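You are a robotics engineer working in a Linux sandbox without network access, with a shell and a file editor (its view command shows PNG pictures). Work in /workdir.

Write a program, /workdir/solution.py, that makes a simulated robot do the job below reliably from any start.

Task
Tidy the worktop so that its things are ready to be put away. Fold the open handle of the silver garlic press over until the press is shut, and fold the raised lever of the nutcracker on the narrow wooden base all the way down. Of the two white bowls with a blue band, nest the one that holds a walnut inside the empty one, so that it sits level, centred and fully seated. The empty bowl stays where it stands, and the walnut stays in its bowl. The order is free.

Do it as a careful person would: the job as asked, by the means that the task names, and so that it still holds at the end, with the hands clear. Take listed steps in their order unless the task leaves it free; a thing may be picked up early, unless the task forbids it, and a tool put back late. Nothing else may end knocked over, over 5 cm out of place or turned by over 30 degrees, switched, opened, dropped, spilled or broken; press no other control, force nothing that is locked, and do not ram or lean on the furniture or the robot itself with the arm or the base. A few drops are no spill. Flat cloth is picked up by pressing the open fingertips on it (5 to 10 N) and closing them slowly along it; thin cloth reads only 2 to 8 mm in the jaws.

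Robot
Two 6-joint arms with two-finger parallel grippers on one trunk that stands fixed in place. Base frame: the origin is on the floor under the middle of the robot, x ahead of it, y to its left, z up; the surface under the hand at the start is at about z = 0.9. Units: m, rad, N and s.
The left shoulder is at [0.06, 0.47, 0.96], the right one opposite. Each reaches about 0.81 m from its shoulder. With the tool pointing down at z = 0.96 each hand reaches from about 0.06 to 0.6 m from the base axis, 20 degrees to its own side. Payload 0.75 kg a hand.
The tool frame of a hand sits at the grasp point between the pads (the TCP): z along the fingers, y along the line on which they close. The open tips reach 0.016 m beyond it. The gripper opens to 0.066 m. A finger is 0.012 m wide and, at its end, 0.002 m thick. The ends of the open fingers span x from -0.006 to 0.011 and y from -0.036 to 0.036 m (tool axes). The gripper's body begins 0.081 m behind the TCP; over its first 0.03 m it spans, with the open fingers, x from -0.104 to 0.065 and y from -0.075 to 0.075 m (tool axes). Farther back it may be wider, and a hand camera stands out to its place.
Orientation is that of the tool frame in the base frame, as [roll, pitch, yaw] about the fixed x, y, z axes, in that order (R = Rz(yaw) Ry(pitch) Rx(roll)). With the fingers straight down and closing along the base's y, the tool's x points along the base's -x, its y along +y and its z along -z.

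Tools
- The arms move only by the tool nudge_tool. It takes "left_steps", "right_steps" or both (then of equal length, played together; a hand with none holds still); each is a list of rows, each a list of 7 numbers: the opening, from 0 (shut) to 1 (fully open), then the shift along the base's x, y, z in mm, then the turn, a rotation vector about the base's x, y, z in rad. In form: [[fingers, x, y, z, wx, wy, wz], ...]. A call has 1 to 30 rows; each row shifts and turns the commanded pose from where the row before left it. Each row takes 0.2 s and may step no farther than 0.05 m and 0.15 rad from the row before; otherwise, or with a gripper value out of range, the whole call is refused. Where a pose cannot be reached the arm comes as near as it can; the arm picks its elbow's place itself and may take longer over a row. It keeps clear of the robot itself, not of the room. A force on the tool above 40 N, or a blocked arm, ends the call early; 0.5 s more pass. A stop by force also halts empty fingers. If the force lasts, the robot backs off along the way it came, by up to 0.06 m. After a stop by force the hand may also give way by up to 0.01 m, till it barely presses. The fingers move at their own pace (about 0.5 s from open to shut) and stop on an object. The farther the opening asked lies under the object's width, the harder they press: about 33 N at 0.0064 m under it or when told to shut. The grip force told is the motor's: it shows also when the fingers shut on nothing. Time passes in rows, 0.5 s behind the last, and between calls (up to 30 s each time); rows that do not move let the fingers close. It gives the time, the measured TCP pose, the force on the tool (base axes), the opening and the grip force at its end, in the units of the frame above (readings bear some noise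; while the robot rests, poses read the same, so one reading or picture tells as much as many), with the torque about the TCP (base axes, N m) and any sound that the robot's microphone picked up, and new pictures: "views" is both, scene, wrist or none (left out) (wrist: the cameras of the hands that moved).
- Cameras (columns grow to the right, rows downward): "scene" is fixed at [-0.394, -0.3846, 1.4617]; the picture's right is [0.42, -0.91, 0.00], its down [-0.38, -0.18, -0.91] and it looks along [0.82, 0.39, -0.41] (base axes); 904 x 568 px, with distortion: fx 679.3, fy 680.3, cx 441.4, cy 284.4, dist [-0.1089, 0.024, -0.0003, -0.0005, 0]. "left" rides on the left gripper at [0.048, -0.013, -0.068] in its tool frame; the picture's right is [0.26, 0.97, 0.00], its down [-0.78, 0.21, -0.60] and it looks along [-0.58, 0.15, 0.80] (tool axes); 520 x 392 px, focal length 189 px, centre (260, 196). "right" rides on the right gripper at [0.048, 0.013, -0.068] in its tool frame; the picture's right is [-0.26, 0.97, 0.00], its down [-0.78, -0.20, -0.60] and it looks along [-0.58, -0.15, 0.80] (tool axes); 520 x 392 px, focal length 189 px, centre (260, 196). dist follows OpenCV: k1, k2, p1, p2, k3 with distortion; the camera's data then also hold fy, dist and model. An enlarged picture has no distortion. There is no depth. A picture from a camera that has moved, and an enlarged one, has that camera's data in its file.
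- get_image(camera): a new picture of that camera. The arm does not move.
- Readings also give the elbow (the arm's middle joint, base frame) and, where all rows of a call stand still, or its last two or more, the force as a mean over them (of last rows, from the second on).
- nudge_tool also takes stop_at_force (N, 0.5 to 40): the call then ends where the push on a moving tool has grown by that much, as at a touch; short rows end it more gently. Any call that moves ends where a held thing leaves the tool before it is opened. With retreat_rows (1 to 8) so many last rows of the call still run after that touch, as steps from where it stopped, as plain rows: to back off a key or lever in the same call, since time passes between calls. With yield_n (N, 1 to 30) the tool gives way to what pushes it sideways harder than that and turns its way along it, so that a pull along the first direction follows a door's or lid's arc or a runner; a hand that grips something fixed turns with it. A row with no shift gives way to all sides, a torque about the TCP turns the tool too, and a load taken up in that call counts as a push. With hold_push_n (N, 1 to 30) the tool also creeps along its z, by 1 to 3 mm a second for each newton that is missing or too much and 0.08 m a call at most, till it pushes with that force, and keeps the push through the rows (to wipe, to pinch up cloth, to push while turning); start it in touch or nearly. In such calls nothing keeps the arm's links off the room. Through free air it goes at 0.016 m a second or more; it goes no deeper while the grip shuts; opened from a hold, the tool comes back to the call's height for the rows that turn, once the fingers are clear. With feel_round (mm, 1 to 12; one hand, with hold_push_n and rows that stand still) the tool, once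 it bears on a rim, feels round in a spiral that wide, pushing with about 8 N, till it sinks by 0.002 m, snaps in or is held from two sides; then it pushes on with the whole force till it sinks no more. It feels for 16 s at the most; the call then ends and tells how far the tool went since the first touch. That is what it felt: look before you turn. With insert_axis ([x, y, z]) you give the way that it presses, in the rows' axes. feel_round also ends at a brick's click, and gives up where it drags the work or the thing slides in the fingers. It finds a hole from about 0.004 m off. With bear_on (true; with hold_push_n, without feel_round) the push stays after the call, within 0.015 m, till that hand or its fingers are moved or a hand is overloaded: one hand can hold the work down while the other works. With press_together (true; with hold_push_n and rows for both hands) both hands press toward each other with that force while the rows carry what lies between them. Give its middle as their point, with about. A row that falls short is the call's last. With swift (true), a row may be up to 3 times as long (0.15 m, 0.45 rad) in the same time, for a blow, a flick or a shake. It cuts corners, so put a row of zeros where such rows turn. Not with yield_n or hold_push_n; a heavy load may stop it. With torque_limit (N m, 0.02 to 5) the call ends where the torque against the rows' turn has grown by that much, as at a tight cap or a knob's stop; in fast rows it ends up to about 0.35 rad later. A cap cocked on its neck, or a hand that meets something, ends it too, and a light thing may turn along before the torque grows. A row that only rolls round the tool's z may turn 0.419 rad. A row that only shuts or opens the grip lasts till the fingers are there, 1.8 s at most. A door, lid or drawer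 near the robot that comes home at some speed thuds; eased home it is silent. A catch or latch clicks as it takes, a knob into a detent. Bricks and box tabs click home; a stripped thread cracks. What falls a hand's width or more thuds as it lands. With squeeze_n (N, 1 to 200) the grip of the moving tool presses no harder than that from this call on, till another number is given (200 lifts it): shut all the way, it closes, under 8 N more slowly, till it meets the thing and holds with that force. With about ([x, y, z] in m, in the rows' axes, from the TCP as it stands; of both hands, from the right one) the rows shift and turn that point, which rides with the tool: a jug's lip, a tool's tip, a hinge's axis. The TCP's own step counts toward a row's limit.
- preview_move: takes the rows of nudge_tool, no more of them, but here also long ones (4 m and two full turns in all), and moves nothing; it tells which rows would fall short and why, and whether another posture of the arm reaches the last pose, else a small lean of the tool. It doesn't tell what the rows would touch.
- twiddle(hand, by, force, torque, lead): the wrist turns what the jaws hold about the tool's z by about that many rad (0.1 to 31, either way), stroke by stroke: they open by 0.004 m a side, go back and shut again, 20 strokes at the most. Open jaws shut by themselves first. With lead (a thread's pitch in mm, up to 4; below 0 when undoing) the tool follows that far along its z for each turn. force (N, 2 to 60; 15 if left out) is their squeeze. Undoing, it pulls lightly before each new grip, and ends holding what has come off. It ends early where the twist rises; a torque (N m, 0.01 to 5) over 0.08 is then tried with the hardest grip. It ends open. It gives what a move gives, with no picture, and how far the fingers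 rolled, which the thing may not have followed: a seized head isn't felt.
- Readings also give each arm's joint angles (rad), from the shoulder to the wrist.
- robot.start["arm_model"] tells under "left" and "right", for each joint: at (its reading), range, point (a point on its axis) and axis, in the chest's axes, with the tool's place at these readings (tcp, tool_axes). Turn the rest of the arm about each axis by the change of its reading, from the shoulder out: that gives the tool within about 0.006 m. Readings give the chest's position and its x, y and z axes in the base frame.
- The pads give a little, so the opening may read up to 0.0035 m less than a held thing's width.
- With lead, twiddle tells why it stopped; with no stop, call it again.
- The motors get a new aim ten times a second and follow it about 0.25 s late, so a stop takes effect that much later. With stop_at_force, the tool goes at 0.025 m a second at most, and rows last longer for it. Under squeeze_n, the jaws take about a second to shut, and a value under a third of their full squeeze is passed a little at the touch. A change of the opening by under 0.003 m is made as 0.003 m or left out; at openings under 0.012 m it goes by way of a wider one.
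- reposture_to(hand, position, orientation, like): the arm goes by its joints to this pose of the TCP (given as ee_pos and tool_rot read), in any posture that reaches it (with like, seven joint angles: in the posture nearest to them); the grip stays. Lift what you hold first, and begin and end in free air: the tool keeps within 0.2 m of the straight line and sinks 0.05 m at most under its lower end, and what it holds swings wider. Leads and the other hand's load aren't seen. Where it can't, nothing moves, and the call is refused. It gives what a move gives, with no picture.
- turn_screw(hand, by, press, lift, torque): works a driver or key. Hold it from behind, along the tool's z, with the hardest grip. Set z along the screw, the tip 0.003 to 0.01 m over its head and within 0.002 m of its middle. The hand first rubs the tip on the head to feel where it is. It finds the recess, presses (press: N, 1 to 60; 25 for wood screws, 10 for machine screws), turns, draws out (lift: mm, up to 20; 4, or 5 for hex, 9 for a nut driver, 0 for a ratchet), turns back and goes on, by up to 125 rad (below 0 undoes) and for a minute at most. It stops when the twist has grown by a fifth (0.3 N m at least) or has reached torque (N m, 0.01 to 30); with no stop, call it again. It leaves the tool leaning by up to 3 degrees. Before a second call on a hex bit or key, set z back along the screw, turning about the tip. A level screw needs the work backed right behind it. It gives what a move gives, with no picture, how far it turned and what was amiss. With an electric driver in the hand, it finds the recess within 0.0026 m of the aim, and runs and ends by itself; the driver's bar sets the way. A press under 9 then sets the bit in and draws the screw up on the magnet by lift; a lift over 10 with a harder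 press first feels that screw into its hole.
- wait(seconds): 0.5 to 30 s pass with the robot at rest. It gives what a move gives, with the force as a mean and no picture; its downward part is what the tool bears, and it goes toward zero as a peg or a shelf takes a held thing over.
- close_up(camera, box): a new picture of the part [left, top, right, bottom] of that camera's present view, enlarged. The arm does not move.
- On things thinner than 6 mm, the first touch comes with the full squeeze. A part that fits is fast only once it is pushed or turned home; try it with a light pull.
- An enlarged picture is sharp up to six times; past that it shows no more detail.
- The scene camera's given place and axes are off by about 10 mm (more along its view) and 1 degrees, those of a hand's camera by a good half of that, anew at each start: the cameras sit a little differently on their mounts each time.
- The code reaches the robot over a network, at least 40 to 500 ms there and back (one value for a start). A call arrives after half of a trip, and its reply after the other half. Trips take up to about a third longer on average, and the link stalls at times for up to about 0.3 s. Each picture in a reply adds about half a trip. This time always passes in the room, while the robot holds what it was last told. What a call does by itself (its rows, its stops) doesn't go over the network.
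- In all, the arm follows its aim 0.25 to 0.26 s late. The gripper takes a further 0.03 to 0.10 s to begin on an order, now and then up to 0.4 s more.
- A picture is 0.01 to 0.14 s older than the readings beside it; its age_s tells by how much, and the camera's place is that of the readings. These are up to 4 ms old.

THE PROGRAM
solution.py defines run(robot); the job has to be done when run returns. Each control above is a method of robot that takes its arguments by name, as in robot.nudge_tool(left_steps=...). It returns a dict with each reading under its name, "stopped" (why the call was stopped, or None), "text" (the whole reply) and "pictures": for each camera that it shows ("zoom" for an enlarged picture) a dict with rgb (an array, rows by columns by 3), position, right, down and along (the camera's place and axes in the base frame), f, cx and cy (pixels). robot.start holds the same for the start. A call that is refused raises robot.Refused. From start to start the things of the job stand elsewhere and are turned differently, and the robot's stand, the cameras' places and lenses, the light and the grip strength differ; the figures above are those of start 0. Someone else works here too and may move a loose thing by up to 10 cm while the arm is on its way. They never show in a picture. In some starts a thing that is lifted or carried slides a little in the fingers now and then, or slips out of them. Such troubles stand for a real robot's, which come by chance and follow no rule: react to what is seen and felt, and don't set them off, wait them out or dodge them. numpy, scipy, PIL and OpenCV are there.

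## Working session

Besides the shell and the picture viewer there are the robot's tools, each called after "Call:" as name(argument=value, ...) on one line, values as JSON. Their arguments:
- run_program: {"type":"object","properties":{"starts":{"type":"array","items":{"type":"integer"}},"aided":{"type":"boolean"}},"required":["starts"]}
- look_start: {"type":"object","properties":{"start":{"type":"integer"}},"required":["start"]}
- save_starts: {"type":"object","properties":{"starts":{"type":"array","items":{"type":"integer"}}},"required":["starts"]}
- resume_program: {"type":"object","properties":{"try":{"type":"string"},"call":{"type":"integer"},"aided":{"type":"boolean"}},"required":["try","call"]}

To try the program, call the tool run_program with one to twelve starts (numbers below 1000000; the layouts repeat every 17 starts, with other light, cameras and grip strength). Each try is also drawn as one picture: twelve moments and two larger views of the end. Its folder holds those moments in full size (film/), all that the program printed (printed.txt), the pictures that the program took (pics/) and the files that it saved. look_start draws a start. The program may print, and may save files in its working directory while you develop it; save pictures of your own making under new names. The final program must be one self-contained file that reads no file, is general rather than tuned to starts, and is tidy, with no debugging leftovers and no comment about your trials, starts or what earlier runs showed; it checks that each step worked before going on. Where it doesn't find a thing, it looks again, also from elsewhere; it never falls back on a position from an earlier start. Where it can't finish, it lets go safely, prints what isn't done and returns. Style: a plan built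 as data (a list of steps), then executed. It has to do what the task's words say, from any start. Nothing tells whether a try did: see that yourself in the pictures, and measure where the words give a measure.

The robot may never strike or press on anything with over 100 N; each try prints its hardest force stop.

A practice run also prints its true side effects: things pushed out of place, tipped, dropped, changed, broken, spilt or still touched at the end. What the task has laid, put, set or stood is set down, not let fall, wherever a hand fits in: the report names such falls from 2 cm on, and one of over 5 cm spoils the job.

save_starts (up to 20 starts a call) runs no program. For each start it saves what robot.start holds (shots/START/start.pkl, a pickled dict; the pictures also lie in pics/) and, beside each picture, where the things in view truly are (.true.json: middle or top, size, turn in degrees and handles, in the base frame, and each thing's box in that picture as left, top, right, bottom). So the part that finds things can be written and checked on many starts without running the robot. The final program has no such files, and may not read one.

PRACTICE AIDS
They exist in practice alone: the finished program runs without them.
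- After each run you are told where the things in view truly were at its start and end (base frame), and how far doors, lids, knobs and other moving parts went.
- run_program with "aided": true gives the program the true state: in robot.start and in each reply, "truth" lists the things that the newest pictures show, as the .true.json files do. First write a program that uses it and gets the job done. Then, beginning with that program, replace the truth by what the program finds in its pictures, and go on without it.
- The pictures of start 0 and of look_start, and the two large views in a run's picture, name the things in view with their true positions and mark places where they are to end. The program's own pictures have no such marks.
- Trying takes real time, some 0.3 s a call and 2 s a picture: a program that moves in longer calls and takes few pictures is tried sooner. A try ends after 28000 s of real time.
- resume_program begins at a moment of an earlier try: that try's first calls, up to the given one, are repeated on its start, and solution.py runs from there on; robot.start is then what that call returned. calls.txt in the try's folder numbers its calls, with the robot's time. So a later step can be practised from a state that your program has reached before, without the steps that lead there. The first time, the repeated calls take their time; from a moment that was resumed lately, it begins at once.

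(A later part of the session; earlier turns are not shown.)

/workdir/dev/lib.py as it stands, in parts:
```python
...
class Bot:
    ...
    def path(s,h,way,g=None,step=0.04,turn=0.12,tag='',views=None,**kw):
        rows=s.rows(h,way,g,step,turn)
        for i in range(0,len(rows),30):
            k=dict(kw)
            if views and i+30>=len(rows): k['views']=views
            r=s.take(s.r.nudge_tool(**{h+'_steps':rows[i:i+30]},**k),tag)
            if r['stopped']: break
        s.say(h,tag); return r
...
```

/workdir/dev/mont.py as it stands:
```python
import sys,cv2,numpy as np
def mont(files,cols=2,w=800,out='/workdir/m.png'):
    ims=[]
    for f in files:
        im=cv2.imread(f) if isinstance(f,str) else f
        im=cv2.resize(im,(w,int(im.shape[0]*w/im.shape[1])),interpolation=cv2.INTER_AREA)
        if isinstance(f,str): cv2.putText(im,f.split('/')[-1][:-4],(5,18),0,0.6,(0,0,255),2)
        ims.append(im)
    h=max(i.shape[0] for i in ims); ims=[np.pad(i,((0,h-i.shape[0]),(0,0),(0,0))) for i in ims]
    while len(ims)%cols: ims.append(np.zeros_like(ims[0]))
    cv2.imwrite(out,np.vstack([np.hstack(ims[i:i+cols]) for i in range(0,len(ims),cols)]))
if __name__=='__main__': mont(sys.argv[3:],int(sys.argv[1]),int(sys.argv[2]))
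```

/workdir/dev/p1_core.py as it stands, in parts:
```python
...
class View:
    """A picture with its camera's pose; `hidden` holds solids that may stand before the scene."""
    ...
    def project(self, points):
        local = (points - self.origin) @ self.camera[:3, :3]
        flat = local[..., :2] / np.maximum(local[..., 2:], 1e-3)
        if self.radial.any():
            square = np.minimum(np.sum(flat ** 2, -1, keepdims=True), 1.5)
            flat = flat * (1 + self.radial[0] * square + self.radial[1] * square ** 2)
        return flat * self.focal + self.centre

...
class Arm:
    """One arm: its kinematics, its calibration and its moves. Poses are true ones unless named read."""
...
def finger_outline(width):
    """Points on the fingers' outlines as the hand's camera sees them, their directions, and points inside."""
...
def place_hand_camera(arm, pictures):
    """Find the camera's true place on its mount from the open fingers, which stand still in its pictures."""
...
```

View /workdir/m.png

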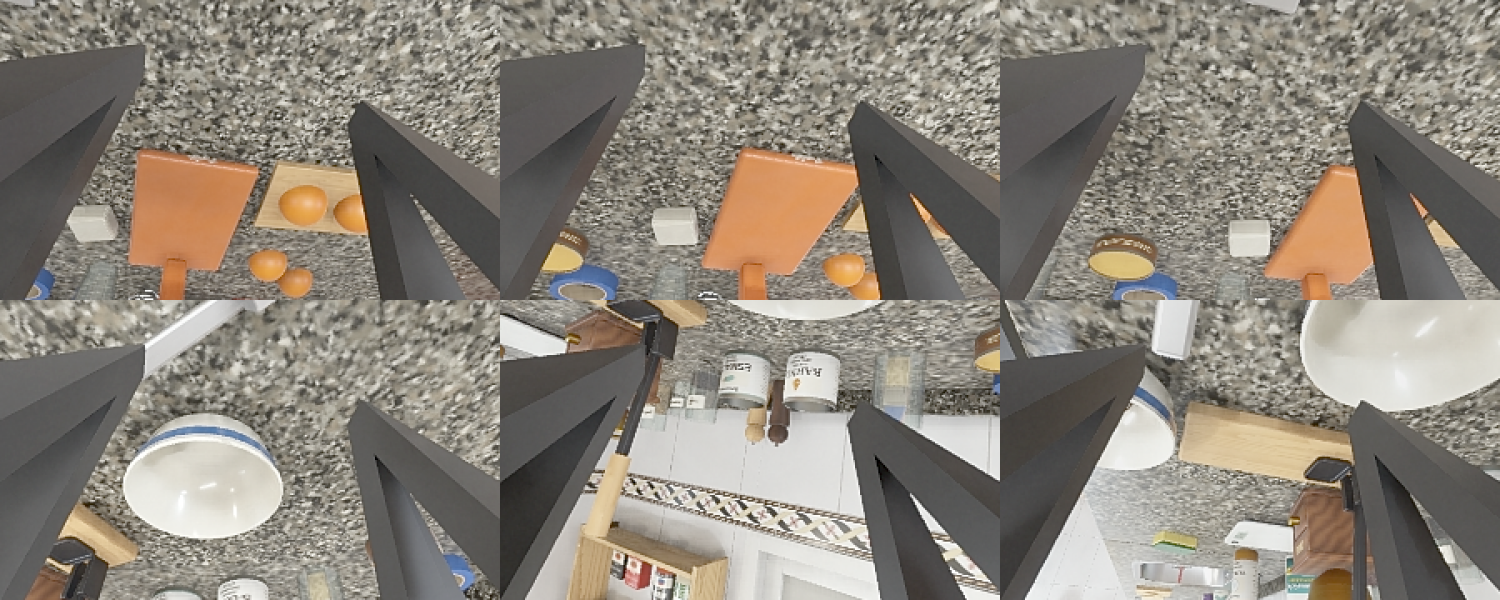

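```bash
cd /workdir && cat > dev/t7.py <<'E'
import sys,time,pickle; sys.path.insert(0,'/workdir/dev')
import p1_core
from p1_core import *
from mont import mont
np.set_printoptions(precision=2,suppress=True,linewidth=160)
D=pickle.load(open('runs/007_start13/data.pkl','rb'))
class R: start=pickle.load(open('shots/13/start.pkl','rb'))
ims=[]
def ls(f,x,**k):
    global fit
    fit=least_squares(f,x,**k); print((a.stated_mount[:3,3]+x)*1000,(a.stated_mount[:3,3]+fit.x)*1000,np.mean(abs(fit.fun)<1)); return fit
p1_core.least_squares=ls
for h in('left','right'):
    a=Arm(R,h); d=[x for x in D if x[0]==h]; P=[d[i][1] for i in (0,1,2,9)]
    try: place_hand_camera(a,P)
    except Setback as e: print(e)
    print(fit.fun.round(1))
    im=np.max([p['rgb'][:,:,::-1] for p in P],0); im=cv2.resize(im,None,fx=3,fy=3,interpolation=cv2.INTER_CUBIC)
    for u in View(P[0],a.stated_mount).project(finger_outline(0.066)[0]-fit.x)*3+1: cv2.circle(im,tuple(u.round().astype(int)),1,(0,0,255),-1)
    ims.append(im[380:780,300:1260])
mont(ims,1,960)
E
python3 dev/t7.py
```

```text
[ 48.91 -12.19 -66.5 ] [ 48.78 -12.35 -68.04] 0.5416666666666666
[ 48.78 -12.35 -68.04] [ 48.76 -12.51 -69.15] 0.5520833333333334
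[ 48.76 -12.51 -69.15] [ 48.68 -12.49 -67.45] 0.6666666666666666
the left camera does not show its fingers clearly
[ 0.1 -0.2 -0.5 -0.2 -0.2 -0.   0.2 -0.1  0.4  0.4  0.6  0.3 -0.2  0.3  0.5  0.5  0.4  0.7  0.6  0.6  0.9 -2.4  0.9  0.9  0.6  0.3  0.1 -0.4 -0.2 -0.2  0.1
 -0.4 -0.4 -0.2 -1.  -1.  -1.  -1.  -1.7 -1.8  0.5  0.5  0.5  0.5  0.5  0.5  0.4  0.4 -0.8 -1.1 -0.6 -0.9 -0.4 -1.  -1.2 -0.8 -2.3 -0.8 -2.1 -1.9 -2.2 -2.
 -1.8 -2.4 -2.2 -3.7 -3.  -3.9 -1.3 -1.3 -1.5 -1.5 -1.  -1.  -0.8 -0.3 -0.6 -0.6 -0.3 -0.8  0.2 -0.1  0.4  0.2  0.4  0.6  1.4  1.4 -2.4 -2.4 -2.2 -2.2 -2.9
 -2.7 -2.7 -2.4]
[ 40.78  16.77 -59.73] [ 40.28  16.55 -60.52] 0.59375
[ 40.28  16.55 -60.52] [ 40.34  16.62 -60.79] 0.6875
[ 40.34  16.62 -60.79] [ 40.39  16.62 -60.91] 0.65625
the right camera does not show its fingers clearly
[-0.5 -0.5 -0.5 -0.5  0.   0.  -0.2 -0.5 -0.5  0.  -0.2 -0.2 -0.5  0.   0.5  0.3  0.   0.5  0.3  0.5 -0.7 -0.7 -0.5 -0.2 -0.7  0.   0.   0.   0.5  0.   1.3
  1.3  1.   1.   1.8  1.8  1.8  1.8  2.   1.8 -1.2 -1.2 -1.7 -0.7 -0.7 -1.2 -1.2 -1.  -0.8 -1.3 -1.  -1.  -0.5 -0.5 -0.5 -0.8 -0.   0.2  0.5  0.7 -0.   1.5
  1.5  2.   2.   1.7  2.  -0.   1.1  0.4  0.4  0.4  0.1 -0.9 -0.1 -0.4 -0.4 -0.9 -0.9 -1.4 -1.6 -1.9 -1.9 -1.9 -1.9 -1.9  2.1 -0.6  0.4  0.4  0.2  0.2  0.7
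 -0.1  0.9  0.7]
```

View /workdir/m.png

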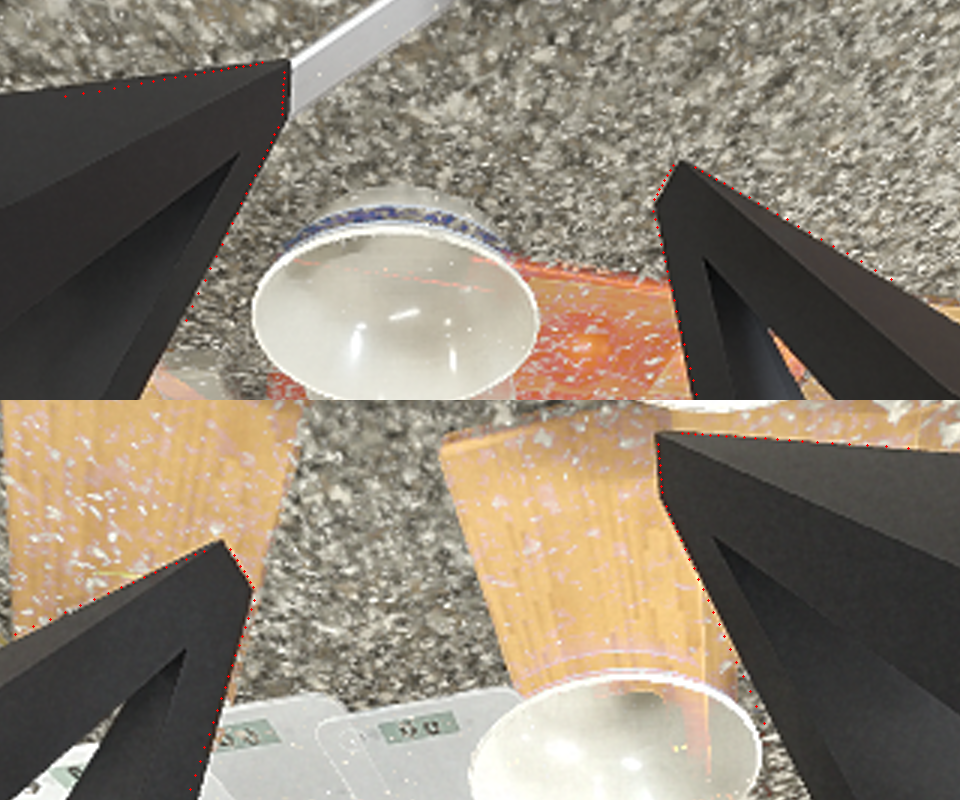

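```bash
cd /workdir; ls; ls dev runs
```

```text
dev
m.png
m0.png
m1.png
m2.png
pics
runs
shots
solution.py
start0
dev:
__pycache__
lib.py
mont.py
mount.py
p1_core.py
sfm.pkl
t1.py
t2.py
t3.py
t4.py
t5.py
t6.py
t7.py

runs:
002_start0
003_start2
004_start2
005_start2
006_start2
007_start13
```

```bash
cd /workdir; cat dev/p1_core.py
```

```text
"""Tidy the worktop: fold the nutcracker's lever, shut the garlic press, nest the bowls.

The arms' readings are some degrees off and the cameras sit loosely on their mounts, so each
hand camera is first placed against its own fingers, and each arm's joint offsets are found
from the grain of the worktop. The things are then found by their shapes in the pictures.
"""
from functools import cached_property

import cv2
import numpy as np
from scipy.optimize import least_squares
from scipy.spatial.transform import Rotation

TOP = 0.9                       # height of the worktop
FULL_OPENING = 0.066
UP = np.array([0.0, 0.0, 1.0])


class Setback(Exception):
    """A step did not go as it should; the message tells what was seen or felt."""


# ---------------------------------------------------------------- geometry

def unit(v):
    v = np.asarray(v, float)
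    return v / np.linalg.norm(v, axis=-1, keepdims=True)


def heading(angle):
    """Level unit vector(s) at this angle from the base's x."""
    angle = np.asarray(angle, float)
    return np.stack([np.cos(angle), np.sin(angle), np.zeros_like(angle)], -1)


def turn(vector):
    """Rotation matrices of rotation vectors."""
    vector = np.array(vector, float)
    matrices = Rotation.from_rotvec(vector.reshape(-1, 3)).as_matrix()
    return matrices.reshape(*vector.shape, 3)


def pose(place=(0, 0, 0), axes=np.eye(3)):
    """4 x 4 poses from places and rotation matrices."""
    place, axes = np.asarray(place, float), np.asarray(axes, float)
    result = np.zeros(np.broadcast_shapes(place.shape[:-1], axes.shape[:-2]) + (4, 4))
    result[..., :3, :3], result[..., :3, 3], result[..., 3, 3] = axes, place, 1
    return result


def tool_pose(place, along, closing):
    """The tool at a place, its fingers pointing `along` and closing along `closing`."""
    z = unit(along)
    y = unit(closing - z * np.sum(z * closing, -1, keepdims=True))
    y, z = np.broadcast_arrays(y, z)
    return pose(place, np.stack([np.cross(y, z), y, z], -1))


def shifted(poses, shift):
    return pose(poses[..., :3, 3] + shift, poses[..., :3, :3])


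def carry(poses, points):
    """Points (n x 3) given in the poses' own axes, in the base frame."""
    return np.asarray(points, float) @ np.swapaxes(poses[..., :3, :3], -1, -2) + poses[..., None, :3, 3]


def step_between(start, end):
    """Shift and rotation vector, in base axes, that lead from one pose to another."""
    rotation = Rotation.from_matrix(end[:3, :3] @ start[:3, :3].T)
    return end[:3, 3] - start[:3, 3], rotation.as_rotvec()


def stepped(start, shift, rotation):
    return pose(start[:3, 3] + shift, turn(rotation) @ start[:3, :3])


def ramp(value, zero, one):
    return np.clip((value - zero) / (one - zero), 0, 1)


# ---------------------------------------------------------------- pictures

def sample(image, pixels):
    """The image's values at sub-pixel places."""
    flat = np.clip(pixels.reshape(-1, 2), -1e4, 1e4).astype(np.float32)
    grid = np.pad(flat, ((0, -len(flat) % 1024), (0, 0))).reshape(-1, 1024, 2)
    values = cv2.remap(image, grid, None, cv2.INTER_LINEAR, borderMode=cv2.BORDER_REPLICATE)
    return values.reshape(-1, *image.shape[2:])[:len(flat)].reshape(pixels.shape[:-1] + image.shape[2:])


def stated_pose(picture):
    axes = np.column_stack([picture["right"], picture["down"], picture["along"]])
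    return pose(picture["position"], Rotation.from_matrix(axes).as_matrix())


class View:
    """A picture with its camera's pose; `hidden` holds solids that may stand before the scene."""

    def __init__(self, picture, camera, hidden=()):
        self.rgb, self.camera, self.hidden = picture["rgb"], camera, hidden
        self.focal = np.array([picture["f"], picture.get("fy", picture["f"])], float)
        self.centre = np.array([picture["cx"], picture["cy"]], float)
        self.radial = np.array(picture.get("dist", [0, 0]), float)[:2]
        self.size = np.array(self.rgb.shape[1::-1])

    @property
    def origin(self):
        return self.camera[:3, 3]

    def depth(self, points):
        return (points - self.origin) @ self.camera[:3, 2]

    def project(self, points):
        local = (points - self.origin) @ self.camera[:3, :3]
        flat = local[..., :2] / np.maximum(local[..., 2:], 1e-3)
        if self.radial.any():
            square = np.minimum(np.sum(flat ** 2, -1, keepdims=True), 1.5)
            flat = flat * (1 + self.radial[0] * square + self.radial[1] * square ** 2)
        return flat * self.focal + self.centre

    def shows(self, points):
        return (sample(self.open_area, self.project(points)) > 0.99) & (self.depth(points) > 0.02)

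    @cached_property
    def open_area(self):
        area = np.zeros(self.rgb.shape[:2], np.float32)
        area[2:-2, 2:-2] = 1
        for solid in self.hidden:
            ahead = solid[self.depth(solid) > 0.004]
            if len(ahead) > 2:
                outline = cv2.convexHull(np.clip(self.project(ahead), -8000, 8000).astype(np.int32))
                cv2.fillConvexPoly(area, outline, 0)
        return area

    @cached_property
    def grey(self):
        return self.rgb.astype(np.float32).mean(2)


# ---------------------------------------------------------------- arms

def finger_solids(width):
    """Points, in tool axes, that enclose each finger."""
    sections = [(0.018, -0.004, 0.009, 0.005), (-0.025, -0.011, 0.022, 0.013),
                (-0.045, -0.015, 0.031, 0.032), (-0.085, -0.022, 0.034, 0.04)]
    z, back, front, thick = np.array(sections).T
    levels = np.linspace(z[0], z[-1], 22)
    back, front, thick = (np.interp(-levels, -z, v) for v in (back, front, thick))
    points = np.array([(x, width / 2 + y, level)
                       for level, b, f, t in zip(levels, back, front, thick)
                       for x in np.linspace(b, f, 4) for y in (-0.001, t)])
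    return [points, points * [1, -1, 1]]


class Arm:
    """One arm: its kinematics, its calibration and its moves. Poses are true ones unless named read."""

    JOINTS = [0, 1, 3, 4, 5, 6]
    ROW_SHIFT, ROW_TURN = 0.045, 0.14

    def __init__(self, robot, side):
        self.robot, self.side, self.reply = robot, side, robot.start
        model = robot.start["arm_model"][side]
        chest = np.array(robot.start["chest position"])
        self.at = np.array(model["at"])[self.JOINTS]
        self.limits = np.array(model["range"])[self.JOINTS]
        self.points = np.array(model["point"])[self.JOINTS] + chest
        self.axes = unit(np.array(model["axis"])[self.JOINTS])
        self.home = pose(model["tcp"] + chest,
                         Rotation.from_matrix(np.transpose(model["tool_axes"])).as_matrix())
        self.shoulder, elbow, wrist = self.points[[1, 2, 4]]
        self.upper, self.fore, self.hand = np.linalg.norm(
            [elbow - self.shoulder, wrist - elbow, self.home[:3, 3] - wrist], axis=1)
        senses = [UP, (0, -1, 0), (0, 1, 0), wrist - elbow, (0, 1, 0), self.home[:3, 2]]
        self.signs = np.sign(np.sum(self.axes * senses, 1))
        self.home_angles = self._link_angles(self.home)[0]
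        self.command = self.read_pose
        self.opening = 1.0
        self.stated_mount = np.linalg.inv(self.read_pose) @ stated_pose(robot.start["pictures"][side])
        self.mount_shift = np.zeros(3)
        self.errors = np.zeros(12)      # joint offsets, shift of the whole arm, turn of the camera
        self.calibrated = False

    # readings

    @property
    def joints(self):
        return np.array(self.reply[self.side + "_joint angles"])[self.JOINTS]

    @property
    def width(self):
        return self.reply[self.side + "_grip_width"]

    @property
    def read_pose(self):
        return pose(self.reply[self.side + "_ee_pos"],
                    Rotation.from_euler("xyz", self.reply[self.side + "_tool_rot"]).as_matrix())

    @property
    def pose(self):
        return self.correction(self.joints) @ self.read_pose

    # kinematics

    def forward(self, joints):
        rotations = turn(self.axes * (joints - self.at)[..., None])
        links = pose(self.points - (rotations @ self.points[..., None])[..., 0], rotations)
        result = self.home
        for k in reversed(range(6)):
            result = links[..., k, :, :] @ result
        return result

    def _link_angles(self, poses):
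        x, y, z, place = np.moveaxis(poses[..., :3, :], -1, 0)
        wrist = place - self.hand * z - self.shoulder
        span = np.linalg.norm(wrist, axis=-1)
        bend = np.arccos(np.clip((span ** 2 - self.upper ** 2 - self.fore ** 2)
                                 / (2 * self.upper * self.fore), -1, 1))
        swing = np.arctan2(wrist[..., 1], wrist[..., 0])
        rise = np.arcsin(wrist[..., 2] / span) + np.arctan2(self.fore * np.sin(bend),
                                                            self.upper + self.fore * np.cos(bend))
        ahead = heading(swing) * np.cos(rise - bend)[..., None] + UP * np.sin(rise - bend)[..., None]
        left = heading(swing + np.pi / 2)
        above = np.cross(ahead, left)
        roll = np.arctan2(np.sum(left * z, -1), -np.sum(above * z, -1))
        pitch = np.arccos(np.clip(np.sum(ahead * z, -1), -1, 1))
        twist = np.arctan2(np.sum(ahead * y, -1), -np.sum(ahead * x, -1))
        return np.stack([swing, rise, bend, roll, pitch, twist], -1), span

    def inverse(self, poses):
        return self.at + self.signs * (self._link_angles(poses)[0] - self.home_angles)

    def ease(self, poses):
        """How well poses suit the arm: 1 with room to spare, below 0 where it cannot take them."""
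        poses = shifted(poses, -self.errors[6:9])
        angles, span = self._link_angles(poses)
        joints = self.inverse(poses) - self.errors[:6]
        to_limit = np.minimum(joints - self.limits[:, 0], self.limits[:, 1] - joints)
        return np.minimum.reduce([
            (self.upper + self.fore - 0.004 - span) / 0.04, (span - 0.2) / 0.08,
            (angles[..., 4] - 0.25) / 0.3, (np.delete(to_limit, 2, -1).min(-1) - 0.08) / 0.3,
            np.ones_like(span)])

    def correction(self, joints, errors=None):
        """What turns the read pose at these joint angles into the true one."""
        errors = self.errors if errors is None else errors
        return pose(errors[6:9]) @ self.forward(joints + errors[:6]) @ np.linalg.inv(self.forward(joints))

    def as_read(self, target):
        joints = self.inverse(shifted(target, -self.errors[6:9])) - self.errors[:6]
        return np.linalg.inv(self.correction(joints)) @ target

    # the hand's camera

    def mount(self, errors=None):
        """The camera's pose in tool axes. Its turn is about the fingertips, against which it was placed."""
        rotation = turn((self.errors if errors is None else errors)[9:])
        tips = np.array([0, 0, 0.012])
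        return pose(tips - rotation @ tips, rotation) @ shifted(self.stated_mount, self.mount_shift)

    def read_pose_of(self, picture):
        return stated_pose(picture) @ np.linalg.inv(self.stated_mount)

    def view(self, picture):
        tool = self.correction(self.joints) @ self.read_pose_of(picture)
        return View(picture, tool @ self.mount(), [carry(tool, f) for f in finger_solids(self.width)])

    # moves

    def _play(self, rows, **options):
        for first in range(0, len(rows), 30):
            chunk = rows[first:first + 30]
            self.reply = self.robot.nudge_tool(**{self.side + "_steps": chunk}, **options)
            if self.reply["stopped"]:
                self.command = self.read_pose
                raise Setback(self.reply["stopped"])
            for row in chunk:
                self.command = stepped(self.command, np.array(row[1:4]) / 1000, row[4:])

    def _command(self, commands, pace):
        rows, last = [], self.command
        for command in commands:
            shift, rotation = step_between(last, command)
            count = int(np.ceil(max(np.linalg.norm(shift) / (self.ROW_SHIFT * pace),
                                    np.linalg.norm(rotation) / (self.ROW_TURN * pace), 1)))
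            rows += [[self.opening, *(1000 * shift / count).tolist(), *(rotation / count).tolist()]] * count
            last = command
        self._play(rows + [[self.opening, 0, 0, 0, 0, 0, 0]])

    def follow(self, path, pace=0.4):
        """Go through these poses in straight lines."""
        self._command([self.as_read(target) for target in path], pace)

    def settle(self, target, within=0.0015):
        """Take up what the soft joints leave between the tool and its target."""
        for _ in range(4):
            shift, rotation = step_between(self.pose, target)
            if np.linalg.norm(shift) < within and np.linalg.norm(rotation) < 10 * within:
                return
            self._command([stepped(self.command, 0.8 * shift, 0.8 * rotation)], 0.2)

    def way_to(self, target):
        """Poses along the way that the joints take to a target."""
        start, end = self.inverse(self.pose), self.inverse(target)
        count = int(np.abs(end - start).max() / 0.1) + 2
        return np.concatenate([self.forward(np.linspace(start, end, count)[1:-1]), [target]])

    def grip(self, opening, squeeze=200):
        self.opening = float(opening)
        self._play([[self.opening, 0, 0, 0, 0, 0, 0]], squeeze_n=squeeze)


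# ---------------------------------------------------------------- calibration

def finger_outline(width):
    """Points on the fingers' outlines as the hand's camera sees them, their directions, and points inside."""
    edges = [((0.0074, 0.0025, 0.016), (0.019, 0.0092, -0.024), 20),
             ((-0.0022, 0, 0.016), (-0.0088, 0, -0.024), 20),
             ((-0.0022, 0, 0.016), (0.0074, 0, 0.016), 8)]
    aside = np.array([0, width / 2, 0])
    points = np.vstack([np.linspace(a, b, n + 2)[1:-1] for a, b, n in edges]) + aside
    directions = np.vstack([np.tile(unit(np.subtract(b, a)), (n, 1)) for a, b, n in edges])
    inside = np.tile(aside + [0.002, 0.004, -0.004], (len(points), 1))
    return [np.vstack([v, v * [1, -1, 1]]) for v in (points, directions, inside)]


def edge_normals(view, points, directions, inside):
    """Pixels of edge points, and unit normals there that point away from the inside."""
    pixels = view.project(points)
    along = view.project(points + 1e-4 * directions) - pixels
    normals = unit(along[:, ::-1] * [1, -1] + 1e-12)
    outward = np.sum((pixels - view.project(inside)) * normals, 1)
    return pixels, normals * np.where(outward < 0, -1, 1)[:, None]


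def place_hand_camera(arm, pictures):
    """Find the camera's true place on its mount from the open fingers, which stand still in its pictures."""
    view = View(pictures[0], arm.stated_mount)
    greys = np.array([View(p, None).grey for p in pictures])
    logs = np.log(greys / np.median(greys, (1, 2), keepdims=True) + 0.1)
    grain = np.array([np.abs(cv2.GaussianBlur(g, (0, 0), 0.7) - cv2.GaussianBlur(g, (0, 0), 1.6)) for g in logs])
    background = np.sort(logs, 0)[len(logs) // 2:].mean(0)
    points, directions, inside = finger_outline(FULL_OPENING)
    normals = edge_normals(view, points, directions, inside)[1]
    across, along = np.arange(-0.021, 0.022, 0.0015), np.arange(-0.03, 0.031, 0.0025)
    shifts = np.stack(np.meshgrid(across, across, along), -1).reshape(-1, 3) @ view.camera[:3, :3].T
    pixels = view.project(points - shifts[:, None])
    soft = cv2.GaussianBlur(background + 6 * np.median(grain, 0), (0, 0), 1.2)
    contrast = np.clip(sample(soft, pixels + 3 * normals) - sample(soft, pixels - 3 * normals), -0.7, 0.7)
    shift = shifts[contrast.mean(1).argmax()]
    for reach in (4, 2, 2):
        pixels, normals = edge_normals(view, points - shift, directions, inside - shift)
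        offsets = np.arange(-reach - 1, reach + 1.01, 0.25)
        profiles = sample(np.exp(background), pixels[:, None] + offsets[:, None] * normals[:, None])
        found = pixels + offsets[4:-4][(profiles[:, 8:] - profiles[:, :-8]).argmax(1), None] * normals
        fit = least_squares(lambda s: np.sum((view.project(points - s) - found) * normals, 1), shift,
                            loss="cauchy", f_scale=0.5, x_scale=0.001)
        shift = fit.x
    if np.mean(np.abs(fit.fun) < 1) < 0.7:
        raise Setback(f"the {arm.side} camera does not show its fingers clearly")
    arm.mount_shift = shift


class GrainMap:
    """Finds the arms' errors by matching the worktop's grain between the hands' pictures."""

    SPREAD = np.array([0.02, 0.02, 0.02, 0.05, 0.05, 0.05, 0.003, 0.003, 0.006, 0.008, 0.008, 0.008])
    HALF = 220      # half the side, in mm, of the patch of worktop that a picture gives

    def __init__(self, arms):
        self.arms, self.shots, self.matches = arms, [], []
        self.detector, self.matcher = cv2.SIFT_create(1500), cv2.BFMatcher()

    def add(self, arm, picture):
        """Take in a full picture of a hand at rest; gives the number of earlier ones that it overlaps."""
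        view = arm.view(picture)
        corner = np.append(view.origin[:2] + 0.2 * view.camera[:2, 2] - self.HALF / 1000, TOP)
        steps = np.arange(2 * self.HALF) / 1000
        patch = corner + np.stack([*np.meshgrid(steps, steps), np.zeros((len(steps),) * 2)], -1)
        usable = cv2.erode(view.shows(patch).astype(np.uint8), np.ones((7, 7)))
        keys, marks = self.detector.detectAndCompute(sample(view.grey, view.project(patch)).astype(np.uint8), usable)
        if len(keys) < 50:
            return 0
        places = corner + np.array([(*key.pt, 0) for key in keys]) / 1000
        shot = dict(arm=self.arms.index(arm), joints=arm.joints, read=arm.read_pose_of(picture), marks=marks,
                    places=places, rays=unit(places - view.origin) @ view.camera[:3, :3])
        distances = [np.linalg.norm(old["places"].mean(0) - places.mean(0)) for old in self.shots]
        found = [self._match(shot, k) for k in np.argsort(distances)[:6]]
        found = [match for match in found if match is not None]
        self.shots.append(shot)
        self.matches += found
        return len(found)

    def _match(self, shot, index):
        old = self.shots[index]
        pairs = [(a.queryIdx, a.trainIdx) for a, b in self.matcher.knnMatch(shot["marks"], old["marks"], k=2)
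                 if a.distance < 0.75 * b.distance]
        here, there = np.array(pairs, int).reshape(-1, 2).T
        near = np.linalg.norm(shot["places"][here] - old["places"][there], axis=1) < 0.08
        here, there = here[near], there[near]
        if len(here) < 20:
            return None
        _, agree = cv2.findHomography(1000 * shot["places"][here, :2], 1000 * old["places"][there, :2],
                                      cv2.RANSAC, 1.5)
        good = np.flatnonzero(agree)
        if len(good) < 20:
            return None
        good = good[np.linspace(0, len(good) - 1, min(len(good), 40)).astype(int)]
        return (np.tile([len(self.shots), index], (len(good), 1)),
                np.stack([shot["rays"][here[good]], old["rays"][there[good]]], 1))

    def solve(self):
        """Set the arms' errors so that matched marks fall on the same spots of the worktop."""
        if not self.matches:
            return
        shots, rays = (np.concatenate(part) for part in zip(*self.matches))
        owner, joints, read = (np.array([s[key] for s in self.shots]) for key in ("arm", "joints", "read"))

        def misfit(scaled):
            cameras = np.empty_like(read)
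            for k, (arm, errors) in enumerate(zip(self.arms, scaled.reshape(-1, 12) * self.SPREAD)):
                own = owner == k
                if own.any():
                    cameras[own] = arm.correction(joints[own], errors) @ read[own] @ arm.mount(errors)
            origins = cameras[shots, :3, 3]
            directions = (cameras[shots, :3, :3] @ rays[..., None])[..., 0]
            lengths = (TOP - origins[..., 2:]) / directions[..., 2:]
            spots = (origins + lengths * directions)[..., :2]
            gaps = ((spots[:, 0] - spots[:, 1]) / lengths.mean(1) / 0.004).ravel()
            return np.concatenate([gaps / (1 + gaps ** 2) ** 0.25 / 3, scaled])

        start = np.concatenate([arm.errors / self.SPREAD for arm in self.arms])
        result = least_squares(misfit, start, max_nfev=20, ftol=1e-4).x.reshape(-1, 12) * self.SPREAD
        for arm, errors in zip(self.arms, result):
            arm.errors = errors
```

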